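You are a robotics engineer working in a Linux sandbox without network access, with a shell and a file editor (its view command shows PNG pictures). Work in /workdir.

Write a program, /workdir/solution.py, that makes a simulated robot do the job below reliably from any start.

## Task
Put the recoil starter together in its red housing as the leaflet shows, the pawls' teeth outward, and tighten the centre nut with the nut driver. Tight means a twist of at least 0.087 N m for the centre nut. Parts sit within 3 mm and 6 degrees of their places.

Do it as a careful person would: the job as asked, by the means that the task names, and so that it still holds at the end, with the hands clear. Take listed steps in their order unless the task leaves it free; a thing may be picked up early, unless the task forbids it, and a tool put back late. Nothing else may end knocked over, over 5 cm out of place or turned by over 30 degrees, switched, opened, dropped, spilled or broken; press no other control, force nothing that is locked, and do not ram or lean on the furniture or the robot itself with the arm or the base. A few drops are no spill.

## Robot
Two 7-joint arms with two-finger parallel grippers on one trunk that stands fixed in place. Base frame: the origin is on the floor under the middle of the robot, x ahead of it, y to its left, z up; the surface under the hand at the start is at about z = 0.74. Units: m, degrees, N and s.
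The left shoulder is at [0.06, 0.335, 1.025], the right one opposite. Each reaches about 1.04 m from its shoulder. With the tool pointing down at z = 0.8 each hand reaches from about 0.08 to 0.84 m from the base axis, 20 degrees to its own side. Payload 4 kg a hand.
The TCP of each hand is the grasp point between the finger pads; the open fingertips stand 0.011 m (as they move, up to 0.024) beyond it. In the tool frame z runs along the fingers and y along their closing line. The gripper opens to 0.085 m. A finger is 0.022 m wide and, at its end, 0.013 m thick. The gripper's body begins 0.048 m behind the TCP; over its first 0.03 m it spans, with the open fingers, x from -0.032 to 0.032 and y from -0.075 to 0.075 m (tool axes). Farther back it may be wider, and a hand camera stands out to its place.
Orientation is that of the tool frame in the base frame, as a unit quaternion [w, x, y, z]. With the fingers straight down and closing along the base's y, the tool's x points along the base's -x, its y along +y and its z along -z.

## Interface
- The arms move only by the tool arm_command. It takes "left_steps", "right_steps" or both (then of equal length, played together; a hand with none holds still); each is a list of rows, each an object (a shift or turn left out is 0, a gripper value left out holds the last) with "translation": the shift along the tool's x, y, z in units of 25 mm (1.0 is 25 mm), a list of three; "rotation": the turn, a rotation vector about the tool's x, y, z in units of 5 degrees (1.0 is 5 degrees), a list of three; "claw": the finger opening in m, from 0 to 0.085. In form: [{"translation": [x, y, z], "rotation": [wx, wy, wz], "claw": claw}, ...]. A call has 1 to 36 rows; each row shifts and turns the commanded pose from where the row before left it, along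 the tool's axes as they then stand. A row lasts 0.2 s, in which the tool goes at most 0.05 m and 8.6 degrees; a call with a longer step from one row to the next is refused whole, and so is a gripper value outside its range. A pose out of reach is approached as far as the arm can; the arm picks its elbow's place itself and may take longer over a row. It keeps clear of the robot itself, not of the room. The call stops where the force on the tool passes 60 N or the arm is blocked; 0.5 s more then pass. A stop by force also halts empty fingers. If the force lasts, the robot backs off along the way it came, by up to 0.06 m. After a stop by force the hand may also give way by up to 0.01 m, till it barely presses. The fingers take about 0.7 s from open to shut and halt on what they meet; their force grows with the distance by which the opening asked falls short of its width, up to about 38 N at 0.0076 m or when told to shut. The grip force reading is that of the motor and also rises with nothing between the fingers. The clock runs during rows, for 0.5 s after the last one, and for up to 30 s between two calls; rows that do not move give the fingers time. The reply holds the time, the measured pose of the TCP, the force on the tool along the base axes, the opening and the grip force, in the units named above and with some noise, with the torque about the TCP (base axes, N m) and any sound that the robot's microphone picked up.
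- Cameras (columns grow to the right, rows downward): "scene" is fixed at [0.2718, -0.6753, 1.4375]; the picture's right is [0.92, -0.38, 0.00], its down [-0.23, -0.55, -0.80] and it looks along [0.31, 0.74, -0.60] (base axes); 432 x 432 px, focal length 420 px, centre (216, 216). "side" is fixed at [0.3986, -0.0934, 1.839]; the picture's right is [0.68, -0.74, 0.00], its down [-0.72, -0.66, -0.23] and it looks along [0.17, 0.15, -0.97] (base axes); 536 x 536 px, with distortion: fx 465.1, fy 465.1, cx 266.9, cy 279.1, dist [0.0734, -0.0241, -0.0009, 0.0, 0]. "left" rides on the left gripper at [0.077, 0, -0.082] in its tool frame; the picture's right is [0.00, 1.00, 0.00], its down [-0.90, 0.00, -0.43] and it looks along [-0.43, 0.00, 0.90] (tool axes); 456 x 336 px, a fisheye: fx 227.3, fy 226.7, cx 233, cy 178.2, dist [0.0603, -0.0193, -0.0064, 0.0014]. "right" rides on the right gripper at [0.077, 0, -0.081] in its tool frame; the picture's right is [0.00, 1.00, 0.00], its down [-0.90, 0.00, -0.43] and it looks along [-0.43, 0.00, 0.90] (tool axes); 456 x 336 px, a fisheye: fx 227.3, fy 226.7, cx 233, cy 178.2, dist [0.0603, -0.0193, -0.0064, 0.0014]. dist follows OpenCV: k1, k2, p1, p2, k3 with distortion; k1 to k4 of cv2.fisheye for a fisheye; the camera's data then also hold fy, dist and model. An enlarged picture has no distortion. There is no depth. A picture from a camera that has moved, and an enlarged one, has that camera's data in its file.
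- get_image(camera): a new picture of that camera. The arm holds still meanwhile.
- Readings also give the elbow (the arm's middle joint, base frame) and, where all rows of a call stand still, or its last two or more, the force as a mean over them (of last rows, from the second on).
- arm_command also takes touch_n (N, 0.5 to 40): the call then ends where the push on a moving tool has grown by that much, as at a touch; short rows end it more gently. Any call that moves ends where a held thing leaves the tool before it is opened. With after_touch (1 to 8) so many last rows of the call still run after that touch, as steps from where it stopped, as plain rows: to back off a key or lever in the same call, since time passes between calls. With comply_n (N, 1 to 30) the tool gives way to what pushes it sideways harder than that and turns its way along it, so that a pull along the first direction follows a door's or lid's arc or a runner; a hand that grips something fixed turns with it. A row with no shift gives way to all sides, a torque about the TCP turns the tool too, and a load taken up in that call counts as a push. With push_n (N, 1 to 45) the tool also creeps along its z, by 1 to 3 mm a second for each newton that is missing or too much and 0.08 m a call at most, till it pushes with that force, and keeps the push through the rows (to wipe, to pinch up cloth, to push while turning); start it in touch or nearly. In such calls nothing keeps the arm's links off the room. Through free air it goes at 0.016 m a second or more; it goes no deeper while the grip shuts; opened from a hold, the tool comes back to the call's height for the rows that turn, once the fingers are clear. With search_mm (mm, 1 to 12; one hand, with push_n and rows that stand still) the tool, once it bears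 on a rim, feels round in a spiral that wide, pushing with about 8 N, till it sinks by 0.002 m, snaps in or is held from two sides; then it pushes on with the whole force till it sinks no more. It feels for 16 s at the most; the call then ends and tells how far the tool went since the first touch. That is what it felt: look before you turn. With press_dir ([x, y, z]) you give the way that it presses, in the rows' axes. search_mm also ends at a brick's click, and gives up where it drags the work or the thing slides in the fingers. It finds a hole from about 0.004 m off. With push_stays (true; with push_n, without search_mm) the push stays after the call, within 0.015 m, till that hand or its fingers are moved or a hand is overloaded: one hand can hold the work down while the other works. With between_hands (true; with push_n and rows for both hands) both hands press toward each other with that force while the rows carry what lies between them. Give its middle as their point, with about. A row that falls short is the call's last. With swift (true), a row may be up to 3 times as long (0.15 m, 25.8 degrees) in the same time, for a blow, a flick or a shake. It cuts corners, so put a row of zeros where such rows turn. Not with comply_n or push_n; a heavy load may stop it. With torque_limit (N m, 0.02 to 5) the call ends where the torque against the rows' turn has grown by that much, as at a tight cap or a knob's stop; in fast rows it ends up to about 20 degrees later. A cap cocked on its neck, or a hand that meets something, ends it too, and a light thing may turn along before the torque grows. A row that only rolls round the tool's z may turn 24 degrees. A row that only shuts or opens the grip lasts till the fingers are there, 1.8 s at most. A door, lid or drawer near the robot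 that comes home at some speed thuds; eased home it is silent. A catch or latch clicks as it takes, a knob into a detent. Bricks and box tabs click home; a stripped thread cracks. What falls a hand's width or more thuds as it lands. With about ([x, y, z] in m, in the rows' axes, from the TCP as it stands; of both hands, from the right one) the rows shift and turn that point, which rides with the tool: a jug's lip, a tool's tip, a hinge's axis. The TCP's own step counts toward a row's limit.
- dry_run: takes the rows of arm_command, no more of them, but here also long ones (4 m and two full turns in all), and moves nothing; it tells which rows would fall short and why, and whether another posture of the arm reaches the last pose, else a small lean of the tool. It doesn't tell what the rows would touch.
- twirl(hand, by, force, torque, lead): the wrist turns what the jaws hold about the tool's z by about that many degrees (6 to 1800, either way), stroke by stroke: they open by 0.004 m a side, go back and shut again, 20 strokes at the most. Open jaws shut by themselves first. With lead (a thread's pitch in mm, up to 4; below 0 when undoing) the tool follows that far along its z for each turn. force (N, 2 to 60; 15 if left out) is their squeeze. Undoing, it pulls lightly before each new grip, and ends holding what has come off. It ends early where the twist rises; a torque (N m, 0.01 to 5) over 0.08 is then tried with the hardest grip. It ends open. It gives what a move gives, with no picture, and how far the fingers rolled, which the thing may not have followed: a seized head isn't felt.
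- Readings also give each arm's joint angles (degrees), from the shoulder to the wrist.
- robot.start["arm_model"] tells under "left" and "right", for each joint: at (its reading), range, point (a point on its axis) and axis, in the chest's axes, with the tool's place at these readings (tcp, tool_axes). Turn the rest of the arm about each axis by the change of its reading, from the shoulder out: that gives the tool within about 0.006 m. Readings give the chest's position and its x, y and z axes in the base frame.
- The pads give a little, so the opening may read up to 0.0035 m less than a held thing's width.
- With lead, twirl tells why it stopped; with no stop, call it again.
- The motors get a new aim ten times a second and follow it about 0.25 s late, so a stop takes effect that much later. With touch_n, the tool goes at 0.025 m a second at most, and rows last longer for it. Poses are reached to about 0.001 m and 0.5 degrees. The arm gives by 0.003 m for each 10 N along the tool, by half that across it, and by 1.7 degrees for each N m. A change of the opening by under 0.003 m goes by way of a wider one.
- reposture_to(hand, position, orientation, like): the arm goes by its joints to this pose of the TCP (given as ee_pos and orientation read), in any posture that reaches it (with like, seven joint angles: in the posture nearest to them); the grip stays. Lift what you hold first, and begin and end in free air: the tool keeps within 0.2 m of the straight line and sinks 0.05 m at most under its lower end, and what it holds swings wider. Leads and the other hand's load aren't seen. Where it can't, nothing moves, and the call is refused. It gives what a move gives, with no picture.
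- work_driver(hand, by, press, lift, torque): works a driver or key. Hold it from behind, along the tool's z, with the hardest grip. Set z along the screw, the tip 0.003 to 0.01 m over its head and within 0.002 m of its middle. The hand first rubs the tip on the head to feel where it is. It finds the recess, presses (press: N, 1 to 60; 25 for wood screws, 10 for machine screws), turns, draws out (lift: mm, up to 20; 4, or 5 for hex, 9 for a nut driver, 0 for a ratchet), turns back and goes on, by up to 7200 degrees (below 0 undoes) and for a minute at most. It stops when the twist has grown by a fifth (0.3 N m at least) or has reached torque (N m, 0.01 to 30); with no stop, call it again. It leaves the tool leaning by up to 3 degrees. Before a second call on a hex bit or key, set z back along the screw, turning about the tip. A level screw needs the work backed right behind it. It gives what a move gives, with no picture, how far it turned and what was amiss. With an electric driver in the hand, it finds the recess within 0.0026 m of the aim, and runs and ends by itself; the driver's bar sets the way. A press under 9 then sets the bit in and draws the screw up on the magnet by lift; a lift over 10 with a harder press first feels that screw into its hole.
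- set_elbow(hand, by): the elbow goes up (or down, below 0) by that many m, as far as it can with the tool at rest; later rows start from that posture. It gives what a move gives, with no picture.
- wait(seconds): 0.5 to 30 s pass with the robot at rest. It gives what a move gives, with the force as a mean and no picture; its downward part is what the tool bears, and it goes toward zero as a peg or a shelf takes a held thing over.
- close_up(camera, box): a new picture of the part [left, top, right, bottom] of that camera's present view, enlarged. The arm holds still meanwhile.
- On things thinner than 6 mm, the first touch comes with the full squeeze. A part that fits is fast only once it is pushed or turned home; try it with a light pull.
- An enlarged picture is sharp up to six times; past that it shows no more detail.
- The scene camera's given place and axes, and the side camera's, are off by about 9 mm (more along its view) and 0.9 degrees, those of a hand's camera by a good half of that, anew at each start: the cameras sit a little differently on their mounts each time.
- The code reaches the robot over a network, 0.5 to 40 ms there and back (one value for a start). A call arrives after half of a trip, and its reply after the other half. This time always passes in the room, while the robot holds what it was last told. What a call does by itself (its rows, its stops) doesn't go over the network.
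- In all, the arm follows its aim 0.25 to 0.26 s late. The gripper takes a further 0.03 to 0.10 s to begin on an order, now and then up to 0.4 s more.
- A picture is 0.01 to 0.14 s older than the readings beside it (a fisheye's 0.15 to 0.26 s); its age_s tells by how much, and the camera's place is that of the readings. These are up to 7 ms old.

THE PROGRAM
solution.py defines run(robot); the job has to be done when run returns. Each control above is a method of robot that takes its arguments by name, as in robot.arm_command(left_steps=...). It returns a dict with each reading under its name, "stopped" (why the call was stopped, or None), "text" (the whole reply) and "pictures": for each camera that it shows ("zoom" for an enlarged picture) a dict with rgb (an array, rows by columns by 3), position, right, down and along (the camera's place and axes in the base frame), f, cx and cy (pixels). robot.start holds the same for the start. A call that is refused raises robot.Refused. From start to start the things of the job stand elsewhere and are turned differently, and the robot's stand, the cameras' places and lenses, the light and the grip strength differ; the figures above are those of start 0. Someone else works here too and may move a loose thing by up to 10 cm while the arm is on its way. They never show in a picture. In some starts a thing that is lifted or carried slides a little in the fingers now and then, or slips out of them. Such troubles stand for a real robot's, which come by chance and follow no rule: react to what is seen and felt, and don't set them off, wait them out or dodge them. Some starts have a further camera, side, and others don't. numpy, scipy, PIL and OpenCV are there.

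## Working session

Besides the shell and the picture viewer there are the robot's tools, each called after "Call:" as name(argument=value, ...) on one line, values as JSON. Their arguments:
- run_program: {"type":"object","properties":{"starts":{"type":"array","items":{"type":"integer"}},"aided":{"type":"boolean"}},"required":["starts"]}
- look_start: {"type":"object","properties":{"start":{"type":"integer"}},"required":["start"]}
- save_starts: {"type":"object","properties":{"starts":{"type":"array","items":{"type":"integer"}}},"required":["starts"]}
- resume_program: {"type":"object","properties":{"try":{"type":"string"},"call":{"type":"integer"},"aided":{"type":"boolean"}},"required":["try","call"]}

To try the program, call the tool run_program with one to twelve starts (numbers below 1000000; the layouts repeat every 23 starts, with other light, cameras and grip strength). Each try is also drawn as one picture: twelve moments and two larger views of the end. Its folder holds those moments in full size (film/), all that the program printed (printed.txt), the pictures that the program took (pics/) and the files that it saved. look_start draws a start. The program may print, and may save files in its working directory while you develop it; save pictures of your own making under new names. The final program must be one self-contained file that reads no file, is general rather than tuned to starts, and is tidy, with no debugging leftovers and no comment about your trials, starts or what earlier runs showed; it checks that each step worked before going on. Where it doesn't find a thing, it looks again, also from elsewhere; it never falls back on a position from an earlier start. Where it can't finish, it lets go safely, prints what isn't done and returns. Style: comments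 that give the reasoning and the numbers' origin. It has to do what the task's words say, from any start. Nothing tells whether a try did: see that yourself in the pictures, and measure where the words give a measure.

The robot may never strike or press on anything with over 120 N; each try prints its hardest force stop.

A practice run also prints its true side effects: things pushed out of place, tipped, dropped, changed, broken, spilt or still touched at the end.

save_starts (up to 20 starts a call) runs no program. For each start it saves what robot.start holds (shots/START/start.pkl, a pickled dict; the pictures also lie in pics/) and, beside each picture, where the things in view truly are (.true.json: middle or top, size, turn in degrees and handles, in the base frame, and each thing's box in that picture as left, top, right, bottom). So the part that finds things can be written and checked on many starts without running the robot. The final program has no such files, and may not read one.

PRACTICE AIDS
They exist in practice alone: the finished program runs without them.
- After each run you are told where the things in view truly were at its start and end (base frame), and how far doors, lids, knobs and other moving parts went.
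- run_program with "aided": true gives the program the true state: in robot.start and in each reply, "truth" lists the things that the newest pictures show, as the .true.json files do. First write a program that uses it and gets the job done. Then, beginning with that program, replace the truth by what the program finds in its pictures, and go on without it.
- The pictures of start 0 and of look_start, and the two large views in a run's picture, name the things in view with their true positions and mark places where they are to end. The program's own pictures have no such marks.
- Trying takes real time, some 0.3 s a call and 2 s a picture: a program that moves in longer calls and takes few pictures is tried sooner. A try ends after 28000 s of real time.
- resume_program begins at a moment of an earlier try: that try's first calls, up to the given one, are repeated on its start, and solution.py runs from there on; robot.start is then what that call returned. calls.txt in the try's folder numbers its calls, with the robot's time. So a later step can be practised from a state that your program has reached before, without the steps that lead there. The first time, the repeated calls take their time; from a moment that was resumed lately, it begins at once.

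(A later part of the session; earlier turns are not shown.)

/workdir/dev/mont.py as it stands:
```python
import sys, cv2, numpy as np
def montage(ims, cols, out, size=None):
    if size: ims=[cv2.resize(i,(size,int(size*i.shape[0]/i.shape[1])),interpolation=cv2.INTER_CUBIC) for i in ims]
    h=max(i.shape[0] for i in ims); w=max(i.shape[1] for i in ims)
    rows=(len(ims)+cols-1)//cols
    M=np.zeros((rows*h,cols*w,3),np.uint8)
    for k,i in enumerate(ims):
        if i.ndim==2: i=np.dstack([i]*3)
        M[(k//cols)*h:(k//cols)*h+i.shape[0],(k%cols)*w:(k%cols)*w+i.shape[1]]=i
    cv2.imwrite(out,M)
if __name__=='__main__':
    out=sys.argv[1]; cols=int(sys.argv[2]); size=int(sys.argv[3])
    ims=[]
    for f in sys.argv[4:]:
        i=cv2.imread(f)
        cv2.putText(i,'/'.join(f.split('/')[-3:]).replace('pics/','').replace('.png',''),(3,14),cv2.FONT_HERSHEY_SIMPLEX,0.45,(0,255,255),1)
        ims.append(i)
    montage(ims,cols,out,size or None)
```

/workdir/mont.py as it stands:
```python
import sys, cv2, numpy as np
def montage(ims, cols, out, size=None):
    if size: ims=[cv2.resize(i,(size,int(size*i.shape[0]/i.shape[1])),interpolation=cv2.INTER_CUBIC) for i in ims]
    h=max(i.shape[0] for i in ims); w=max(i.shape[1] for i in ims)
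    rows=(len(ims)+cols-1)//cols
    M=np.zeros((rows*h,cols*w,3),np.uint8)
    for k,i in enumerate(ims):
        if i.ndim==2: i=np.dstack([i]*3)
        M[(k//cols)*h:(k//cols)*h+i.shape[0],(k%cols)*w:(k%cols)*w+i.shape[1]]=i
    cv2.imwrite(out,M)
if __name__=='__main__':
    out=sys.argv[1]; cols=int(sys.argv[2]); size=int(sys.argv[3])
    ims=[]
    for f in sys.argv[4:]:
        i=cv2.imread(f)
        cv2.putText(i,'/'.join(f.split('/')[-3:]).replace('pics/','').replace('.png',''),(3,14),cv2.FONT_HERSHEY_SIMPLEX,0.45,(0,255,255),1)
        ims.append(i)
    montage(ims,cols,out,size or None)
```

```bash
cd /workdir; grep -v "^      " runs/053_start14/log.txt | sed 's/ \[\] *$//' | awk -F'[][ ]' '$2>=330' | cut -c1-210 | grep -vE "^(left|right)_" | head -150
```

```text
[331 653] inspect centre nut 0.76 [0.5139, -0.2961, 0.7427] 0 0
[333 656] hover centre nut 0.77 [0.45 0.03 0.  ]
[337 660] grip centre nut [-0.33  0.12  0.33] 0.5
[339 663] inhand centre nut 0.73 [-0.09  0.05 -0.74] [-0.04  1.04  0.27] [0.6551, -0.0493, 0.8481]
[343 666] insert centre nut [0. 0.] 0.6 0.0 [-0.4  1.2  0.3] [-0.43  0.03]
[344 668]   stop arm_command stopped in row 2 (right hand): the force on the tool changed
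[345 714] twirl 2 {'fingers rolled': 720.0, 'strokes': 5} [-0.58  0.73 21.44]
[352 726] nut 0.76 [-0.14 -0.07 -3.54] 27.7648
[358 781] twirl 2 {'fingers rolled': 720.0, 'strokes': 5} [-0.28  0.13 18.04]
[359 847]   stop twirl the twist at the wrist rose to the torque asked for
[359 847] twirl 2 {'stopped': 'the twist at the wrist rose to the torque asked for', 'fingers rolled': 622.0, 'strokes': 6} [ 0.42 -0.07 16.94]
[360 858]   stop twirl the twist at the wrist rose to the torque asked for
[360 858] twirl 1.33 {'stopped': 'the twist at the wrist rose to the torque asked for', 'fingers rolled': 2.0, 'strokes': 2} [ 0.42 -0.27 16.84]
[366 869] nut 0.76 [-0.24  0.01 -7.3 ] 37.8694
[366 869] CHECKPOINT 4 cpu 278
[370 874] reel 0.83 -0.2
[381 892] reel 0.83 3.4
[381 892] CHECKPOINT 3 cpu 282
[385 898] inspect driver 0.71 [0.8211, -0.1101, 0.7544] 98.4046
[388 910] hover nut driver 0.71 [ 0.72 -0.28 -0.  ]
[393 916] grip nut driver [ 0.12 -0.11 -0.31] -0.3
[397 925]   stop arm_command stopped in row 11 (right hand): the force on the tool change
[404 938] inspect driver 0.7 [0.8223, -0.1114, 0.7544] 98.4134
[407 951] hover nut driver 0.7 [ 0.26  0.03 -0.  ]
[411 956] grip nut driver [0.19 0.04 0.17] 0.1
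[415 965]   stop arm_command stopped in row 12 (right hand): the force on the tool change
[422 978] inspect driver 0.7 [0.8187, -0.1108, 0.7544] 98.491
[425 990] hover nut driver 0.7 [ 0.18 -0.41 -0.  ]
[430 997] grip nut driver [ 0.4  -0.1  -0.09] -0.2
[434 1005]   stop arm_command stopped in row 12 (right hand): the force on the tool change
[441 1018] inspect driver 0.68 [0.8187, -0.1128, 0.7544] 97.572
[444 1030] hover nut driver 0.7 [ 0.55  0.33 -0.  ]
[448 1036] grip nut driver [-0.21 -1.08 -0.15] -0.2
[449 1038]   stop arm_command stopped in row 5 (right hand): the held thing left the tool; the commanded pose is now the measured one
[449 1038] !! Trying again, as the right hand stopped in row 5 (right hand): the held thing left the tool; the commanded pose is now the measured one.
[456 1051] inspect driver 0.7 [0.8152, -0.1112, 0.7544] 99.306
[459 1062] hover nut driver 0.79 [ 0.99 -0.45 -0.  ]
[464 1069] grip nut driver [-0.22 -0.12 -0.26] -0.2
[468 1077]   stop arm_command stopped in row 11 (right hand): the force on the tool change
[475 1091] inspect driver 0.7 [0.8227, -0.1116, 0.7544] 98.3287
[478 1104] hover nut driver 0.7 [ 0.18  0.31 -0.  ]
[482 1109] grip nut driver [ 1.   -0.25 -0.33] 0.3
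[485 1112]   stop arm_command stopped in row 2 (right hand): the held thing left the tool; the commanded pose is now the measured one
[485 1112] !! Trying again, as the right hand stopped in row 2 (right hand): the held thing left the tool; the commanded pose is now the measured one.
[486 1113] short t: 1113.2
[486 1113] !! Trying again, as the right hand fell short.
[521 1149] confirm holder [2.99 1.25 2.16 1.9 ]
[526 1180] inspect driver 0.71 [0.7966, -0.0989, 0.7544] 99.9094
[526 1180] stock 
[529 1192] hover nut driver 0.77 [ 0.82  1.43 -0.  ]
[533 1197] grip nut driver [ 0.08 -0.95  0.49] 0.1
[537 1205]   stop arm_command stopped in row 12 (right hand): the force on the tool change
[544 1218] inspect driver 0.71 [0.82, -0.1128, 0.7544] 98.5094
[547 1230] hover nut driver 0.7 [ 0.27 -0.41 -0.  ]
[551 1235] grip nut driver [-0.07  0.13  0.13] 0.0
[555 1244]   stop arm_command stopped in row 12 (right hand): the force on the tool change
[562 1259] inspect driver 0.7 [0.8221, -0.1113, 0.7544] 98.7071
[565 1271] hover nut driver 0.71 [ 0.48 -0.   -0.  ]
[569 1277] grip nut driver [ 0.77 -0.05  0.01] 0.1
[573 1286]   stop arm_command stopped in row 12 (right hand): the force on the tool change
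[580 1300] inspect driver 0.7 [0.8184, -0.1114, 0.7544] 98.5599
[583 1312] hover nut driver 0.7 [ 0.25 -0.87 -0.  ]
[587 1318] grip nut driver [-0.63 -0.29 -0.3 ] 0.1
[591 1326]   stop arm_command stopped in row 12 (right hand): the force on the tool change
[598 1342] inspect driver 0.69 [0.8217, -0.1123, 0.7544] 97.9618
[601 1354] hover nut driver 0.7 [ 0.29  0.17 -0.  ]
[605 1359] grip nut driver [-0.42 -0.84 -0.23] 0.0
[609 1367]   stop arm_command stopped in row 12 (right hand): the force on the tool change
[616 1381] inspect driver 0.69 [0.8196, -0.1118, 0.7544] 98.0561
[619 1393] hover nut driver 0.69 [ 0.24  0.17 -0.  ]
[623 1399] grip nut driver [ 0.05 -0.79  0.29] 0.0
[627 1407]   stop arm_command stopped in row 12 (right hand): the force on the tool change
[634 1420] inspect driver 0.71 [0.8191, -0.1105, 0.7544] 98.3176
[637 1432] hover nut driver 0.69 [ 0.26 -0.65 -0.  ]
[641 1438] grip nut driver [-0.47 -0.59 -0.2 ] -0.1
[645 1446]   stop arm_command stopped in row 12 (right hand): the force on the tool change
[652 1459] inspect driver 0.71 [0.8187, -0.1097, 0.7544] 98.3998
[655 1472] hover nut driver 0.74 [0.41 0.96 0.  ]
[659 1478] grip nut driver [ 0.56 -0.35  0.4 ] 0.0
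[663 1486]   stop arm_command stopped in row 11 (right hand): the force on the tool change
[670 1500] inspect driver 0.71 [0.8218, -0.1129, 0.7544] 98.3752
[673 1512] hover nut driver 0.69 [ 0.29 -0.28 -0.  ]
[677 1518] grip nut driver [-0.16 -0.26 -0.28] 0.2
[681 1524]   stop arm_command stopped in row 4 (right hand): the held thing left the tool; the commanded pose is now the measured one
[681 1524] !! Trying again, as the right hand stopped in row 4 (right hand): the held thing left the tool; the commanded pose is now the measured one.
[688 1536] inspect driver 0.73 [0.8301, -0.1077, 0.7544] 92.6316
[691 1549] hover nut driver 0.66 [ 0.08  0.03 -0.  ]
[696 1555] grip nut driver [-0.01 -0.32 -0.88] -0.4
[700 1564]   stop arm_command stopped in row 12 (right hand): the force on the tool change
[707 1577] inspect driver 0.7 [0.8195, -0.1112, 0.7544] 98.5485
[710 1589] hover nut driver 0.7 [ 0.25 -0.48 -0.  ]
[714 1595] grip nut driver [-0.44 -0.82 -0.04] 0.1
[718 1603]   stop arm_command stopped in row 12 (right hand): the force on the tool change
[725 1617] inspect driver 0.71 [0.8201, -0.1119, 0.7544] 98.3936
[728 1629] hover nut driver 0.7 [ 0.42 -0.12 -0.  ]
[733 1635] grip nut driver [-0.   -0.6  -0.49] -0.1
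[737 1644]   stop arm_command stopped in row 12 (right hand): the force on the tool change
[744 1657] inspect driver 0.7 [0.82, -0.1126, 0.7544] 98.3363
[747 1669] hover nut driver 0.69 [ 0.41 -0.08 -0.  ]
[751 1675] grip nut driver [ 0.41 -0.52 -0.18] 0.1
[755 1683]   stop arm_command stopped in row 12 (right hand): the force on the tool change
[757 1686] !! Gave up, as it failed again and again. Not done: tightening the nut, putting the driver back, lining the reel up.
```

View /workdir/runs/053_start14/film.png

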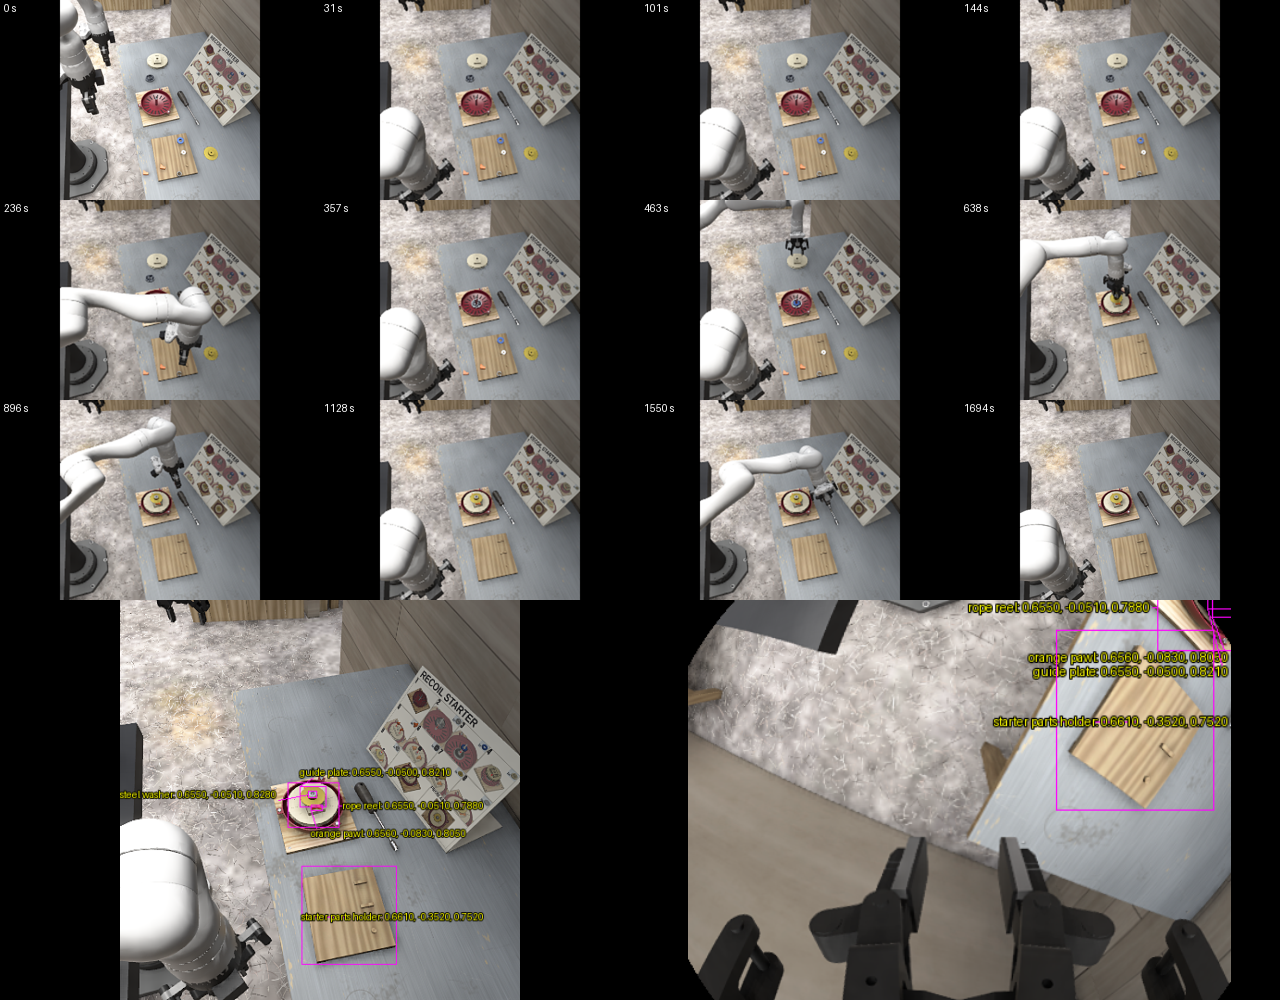

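```bash
cd /workdir; for d in runs/04[1-9]* runs/05*; do l=$(grep -m1 "\] stroke" $d/log.txt 2>/dev/null | cut -c1-60); n=$(grep -m1 "\] sight" $d/log.txt 2>/dev/null| sed 's/.*neck/neck/'); [ -n "$l" ] && echo $d $l $n $(grep -E "\] try " $d/log.txt | awk '{printf "%s/%s ", substr($4,1,1), substr($5,1,1)}'); done; grep -E "inspect driver" runs/053_start1[235]/log.txt | cut -c1-130; grep -v "^      " runs/053_start12/log.txt | sed 's/ \[\] *$//' | awk -F'[][ ]' '$2>=250 && $2<=325' | cut -c1-200
```

```text
runs/041_start8 [391 868] stroke 25 -11 -11 None [-0.3 -1.4 -5.6] [-0.26, 0. neck [-1.29 0.22 14.31] 0.0275 T/F T/F T/F T/T
runs/043_start10 [772 1752] stroke 35 -11 -11 None [-0.4 -1.4 -2. ] [-0.25, 0 neck [-0.95 0.8 15.24] 0.0276 T/F T/F T/F T/F T/F T/F T/F T/F T/F T/F T/F T/T
runs/049_start5 [407 890] stroke 4 -11 -11 None [-0.4 -2.7 -5. ] [-0.41, 0.2 neck [-0.84 -0.16 13.3 ] 0.0276 T/F T/F T/F T/T
runs/049_start6 [466 1008] stroke -12 -23 -23 None [-1.2 -2.9 0.5] [-0.41, neck [-0.18 0.42 16.14] 0.0276 F/F T/F T/F T/F T/T
runs/050_start11 [536 1193] stroke 13 -11 -11 None [-0.1 -3.5 -1.4] [-0.4, 0. neck [-0.5 -0.27 14.19] 0.0277 T/F T/F T/T
runs/050_start2 [347 817] stroke 16 -16 -16 None [-1.1 -2.1 -4.6] [-0.2, 0.2 neck [-1.44 -0.68 13.21] 0.0274 T/F T/F T/F T/T
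runs/050_start9 [379 851] stroke 25 -14 -14 None [-1.7 -1. 1.2] [-0.14, 0. neck [-0.93 -0.53 14.52] 0.0278 T/F T/F T/F T/T
runs/052_start0 [585 1285] stroke -9 -16 -16 None [ 0.7 2.2 -2.6] [0.22, -0 neck [ 0.53 -0.5 13.9 ] 0.0275 T/F T/F T/F T/T
runs/052_start1 [394 848] stroke 2 -11 -11 None [-0.3 -2.4 -1.8] [-0.35, 0.1 neck [-1.13 0.41 15.61] 0.0276 T/F T/F T/F T/T
runs/052_start24 [387 843] stroke 31 -11 -11 None [ 0.8 -2. -8.1] [-0.17, -0 neck [-1.12 0.33 14.68] 0.026 T/F T/F T/T
runs/053_start12 [425 946] stroke 31 -16 -16 None [ 0.3 -2.5 -3.9] [-0.22, -0 neck [-0.48 -0.35 15.07] 0.0279 T/F T/F T/F T/T
runs/053_start13 [455 1024] stroke 42 -5 -5 None [-0.2 -0.6 -7.9] [-0.19, 0.0 neck [ 0.19 0.16 13.95] 0.0276 T/F T/F T/T
runs/053_start15 [336 781] stroke 17 -21 -21 None [ 0. -1.8 -4.5] [-0.17, 0. neck [-0.78 -0.17 23.72] 0.0266 T/F T/F T/F T/T
runs/053_start12/log.txt:[399 901] inspect driver 0.68 [0.7209, 0.0421, 0.7539] 92.5655 []
runs/053_start12/log.txt:[496 1036] inspect driver 0.65 [0.7198, 0.0415, 0.7539] 94.4818 []
runs/053_start13/log.txt:[428 978] inspect driver 0.68 [0.7631, 0.1613, 0.7541] 90.5642 []
runs/053_start13/log.txt:[506 1096] inspect driver 0.68 [0.7643, 0.1637, 0.7541] 90.6572 []
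runs/053_start15/log.txt:[308 729] inspect driver 0.69 [0.8084, -0.1258, 0.754] 92.086 []
runs/053_start15/log.txt:[409 880] inspect driver 0.69 [0.8072, -0.1242, 0.754] 93.0252 []
[253 470] insert steel washer [0. 0.] 4.0 3.1 [-0.9 -0.1 -0.4] [0.38 0.22]
[259 476] seat steel washer 0.94 [ 0.17  0.23 -1.07] 1.1 -0.1 [0.3, 0.3]
[259 476] CHECKPOINT 5 cpu 145
[261 480] hover centre nut 0.79 [-0.14 -0.33  0.  ]
[265 484] grip centre nut [ 0.88 -0.64 -0.19] -0.0
[267 487] inhand centre nut 0.64 [ 0.02 -0.22 -0.54] [-0.07 -1.73 -0.34] [0.5548, 0.0497, 0.8464]
[271 491] insert centre nut [0. 0.] 0.3 0.0 [-1.3 -0.8 -0.1] [-0.03 -0.07]
[272 492]   stop arm_command stopped in row 2 (right hand): the force on the tool changed
[273 515]   stop twirl the grip shut on nothing
[273 515] twirl 2 {'stopped': 'the grip shut on nothing', 'fingers rolled': 280.0, 'strokes': 2} [ 4.53 -0.56 26.71]
[273 515] !! Trying again, as the fingers lost the nut: the grip shut on nothing.
[279 525] nut 0.23 [ 0.68 -0.12 -7.8 ] 32.5785
[279 525] !! Trying again, as the nut is not on the stud.
[285 531]   leaning? 0.19 0.67 41 [0.5615, 0.049, 0.8364]
[285 531] inspect centre nut 0.67 [0.5615, 0.049, 0.8364] 1 41
[285 531] relocate centre nut False right [0.6573, -0.0989, 0.7447]
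[287 562] hover centre nut 0.31 [-0.13  0.47 -0.  ]
[291 566] grip centre nut [0.37 0.17 0.36] -4.6
[292 567] !! Trying again, as the fingers did not close on the centre nut as planned.
[325 590] confirm holder [3.72 1.41 2.97 1.28]
[325 590] confirm nut driver [1.28]
```

```bash
cd /workdir; grep -v "^      " runs/053_start12/log.txt | sed 's/ \[\] *$//' | awk -F'[][ ]' '$2>=325 && $2<=400' | cut -c1-170; grep -h "twirl 2 " runs/04*/log.txt runs/05*/log.txt | grep "'strokes': 5" | sed 's/.*} //' | tr '\n' ' '; ls runs/053_start12/pics | grep png | awk -F_ '$1>=255 && $1<=305' | tr '\n' ' '; ls runs/053_start12/look_2*
```

```text
[325 590] confirm holder [3.72 1.41 2.97 1.28]
[325 590] confirm nut driver [1.28]
[329 625] inspect centre nut 0.73 [0.5823, 0.0506, 0.8195] 0 0
[329 625] stock 
[331 629] hover centre nut 0.77 [-0.35 -0.3   0.  ]
[335 633] grip centre nut [ 0.45  0.99 -0.34] 0.2
[337 635] inhand centre nut 0.55 [ 0.02 -0.02 -0.52] [ 0.04 -0.92 -0.18] [0.5553, 0.051, 0.8475]
[341 638] insert centre nut [0. 0.] -0.6 0.0 [-0.6  0.   0.3] [-0.14 -0.22]
[342 640]   stop arm_command stopped in row 1 (left hand): the force on the tool changed 
[343 694] twirl 2 {'fingers rolled': 720.0, 'strokes': 5} [-0.17  0.04 21.51]
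[350 702] nut 0.72 [ 0.21  0.21 -4.7 ] 2.0546
[357 766] twirl 2 {'fingers rolled': 720.0, 'strokes': 6} [-0.37  0.14 17.81]
[358 830]   stop twirl the twist at the wrist rose to the torque asked for
[358 830] twirl 1.9 {'stopped': 'the twist at the wrist rose to the torque asked for', 'fingers rolled': 655.0, 'strokes': 6} [-0.37 -0.26 17.01]
[359 831]   stop arm_command stopped in row 1 (left hand): the force on the tool changed 
[365 839] nut 0.69 [-0.03  0.09 -7.33] 43.6678
[369 844] nut 0.65 [-0.24 -0.01 -6.14] 43.0522
[374 862]   stop twirl the twist at the wrist rose to the torque asked for
[374 862] twirl 2 {'stopped': 'the twist at the wrist rose to the torque asked for', 'fingers rolled': 1.0, 'strokes': 2} [-0.17 -0.06 17.51]
[380 872] nut 0.67 [ 0.13  0.18 -7.12] 41.2613
[380 872] CHECKPOINT 4 cpu 223
[384 876] reel 0.82 -2.1
[395 894] reel 0.8 3.3
[395 894] CHECKPOINT 3 cpu 227
[399 901] inspect driver 0.68 [0.7209, 0.0421, 0.7539] 92.5655
[ 0.43 -0.16 21.31] [-0.05  0.4  23.25] [ 0.75  0.25 20.95] [-0.84  0.6  23.06] [-0.67 -0.29 21.06] [ 0.03 -0.19 18.86] [-0.14 -0.1  21.77] [-0.1   0.11 21.9 ] [ 0.5   1.01 19.8 ] [ 0.22 -0.15 20.94] [ 0.07 -0.1  22.07] [-0.47  0.36 22.02] [-0.17  0.04 21.51] [-0.58  0.73 21.44] [-0.28  0.13 18.04] [ 0.4  -0.66 21.12] 258_zoom.png 268_zoom.png 270_zoom.png 272_zoom.png 279_zoom.png 288_zoom.png 290_zoom.png 292_zoom.png 298_zoom.png runs/053_start12/look_285.pkl
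```

```bash
cd /workdir; cd runs/053_start12/pics; python3 ../../../mont.py /workdir/v/a.png 4 330 270_zoom.png 272_zoom.png 279_zoom.png 288_zoom.png 290_zoom.png 292_zoom.png 298_zoom.png $(ls *zoom.png | awk -F_ '$1>=335' | head -1); cd /workdir
```

```text
(no output)
```

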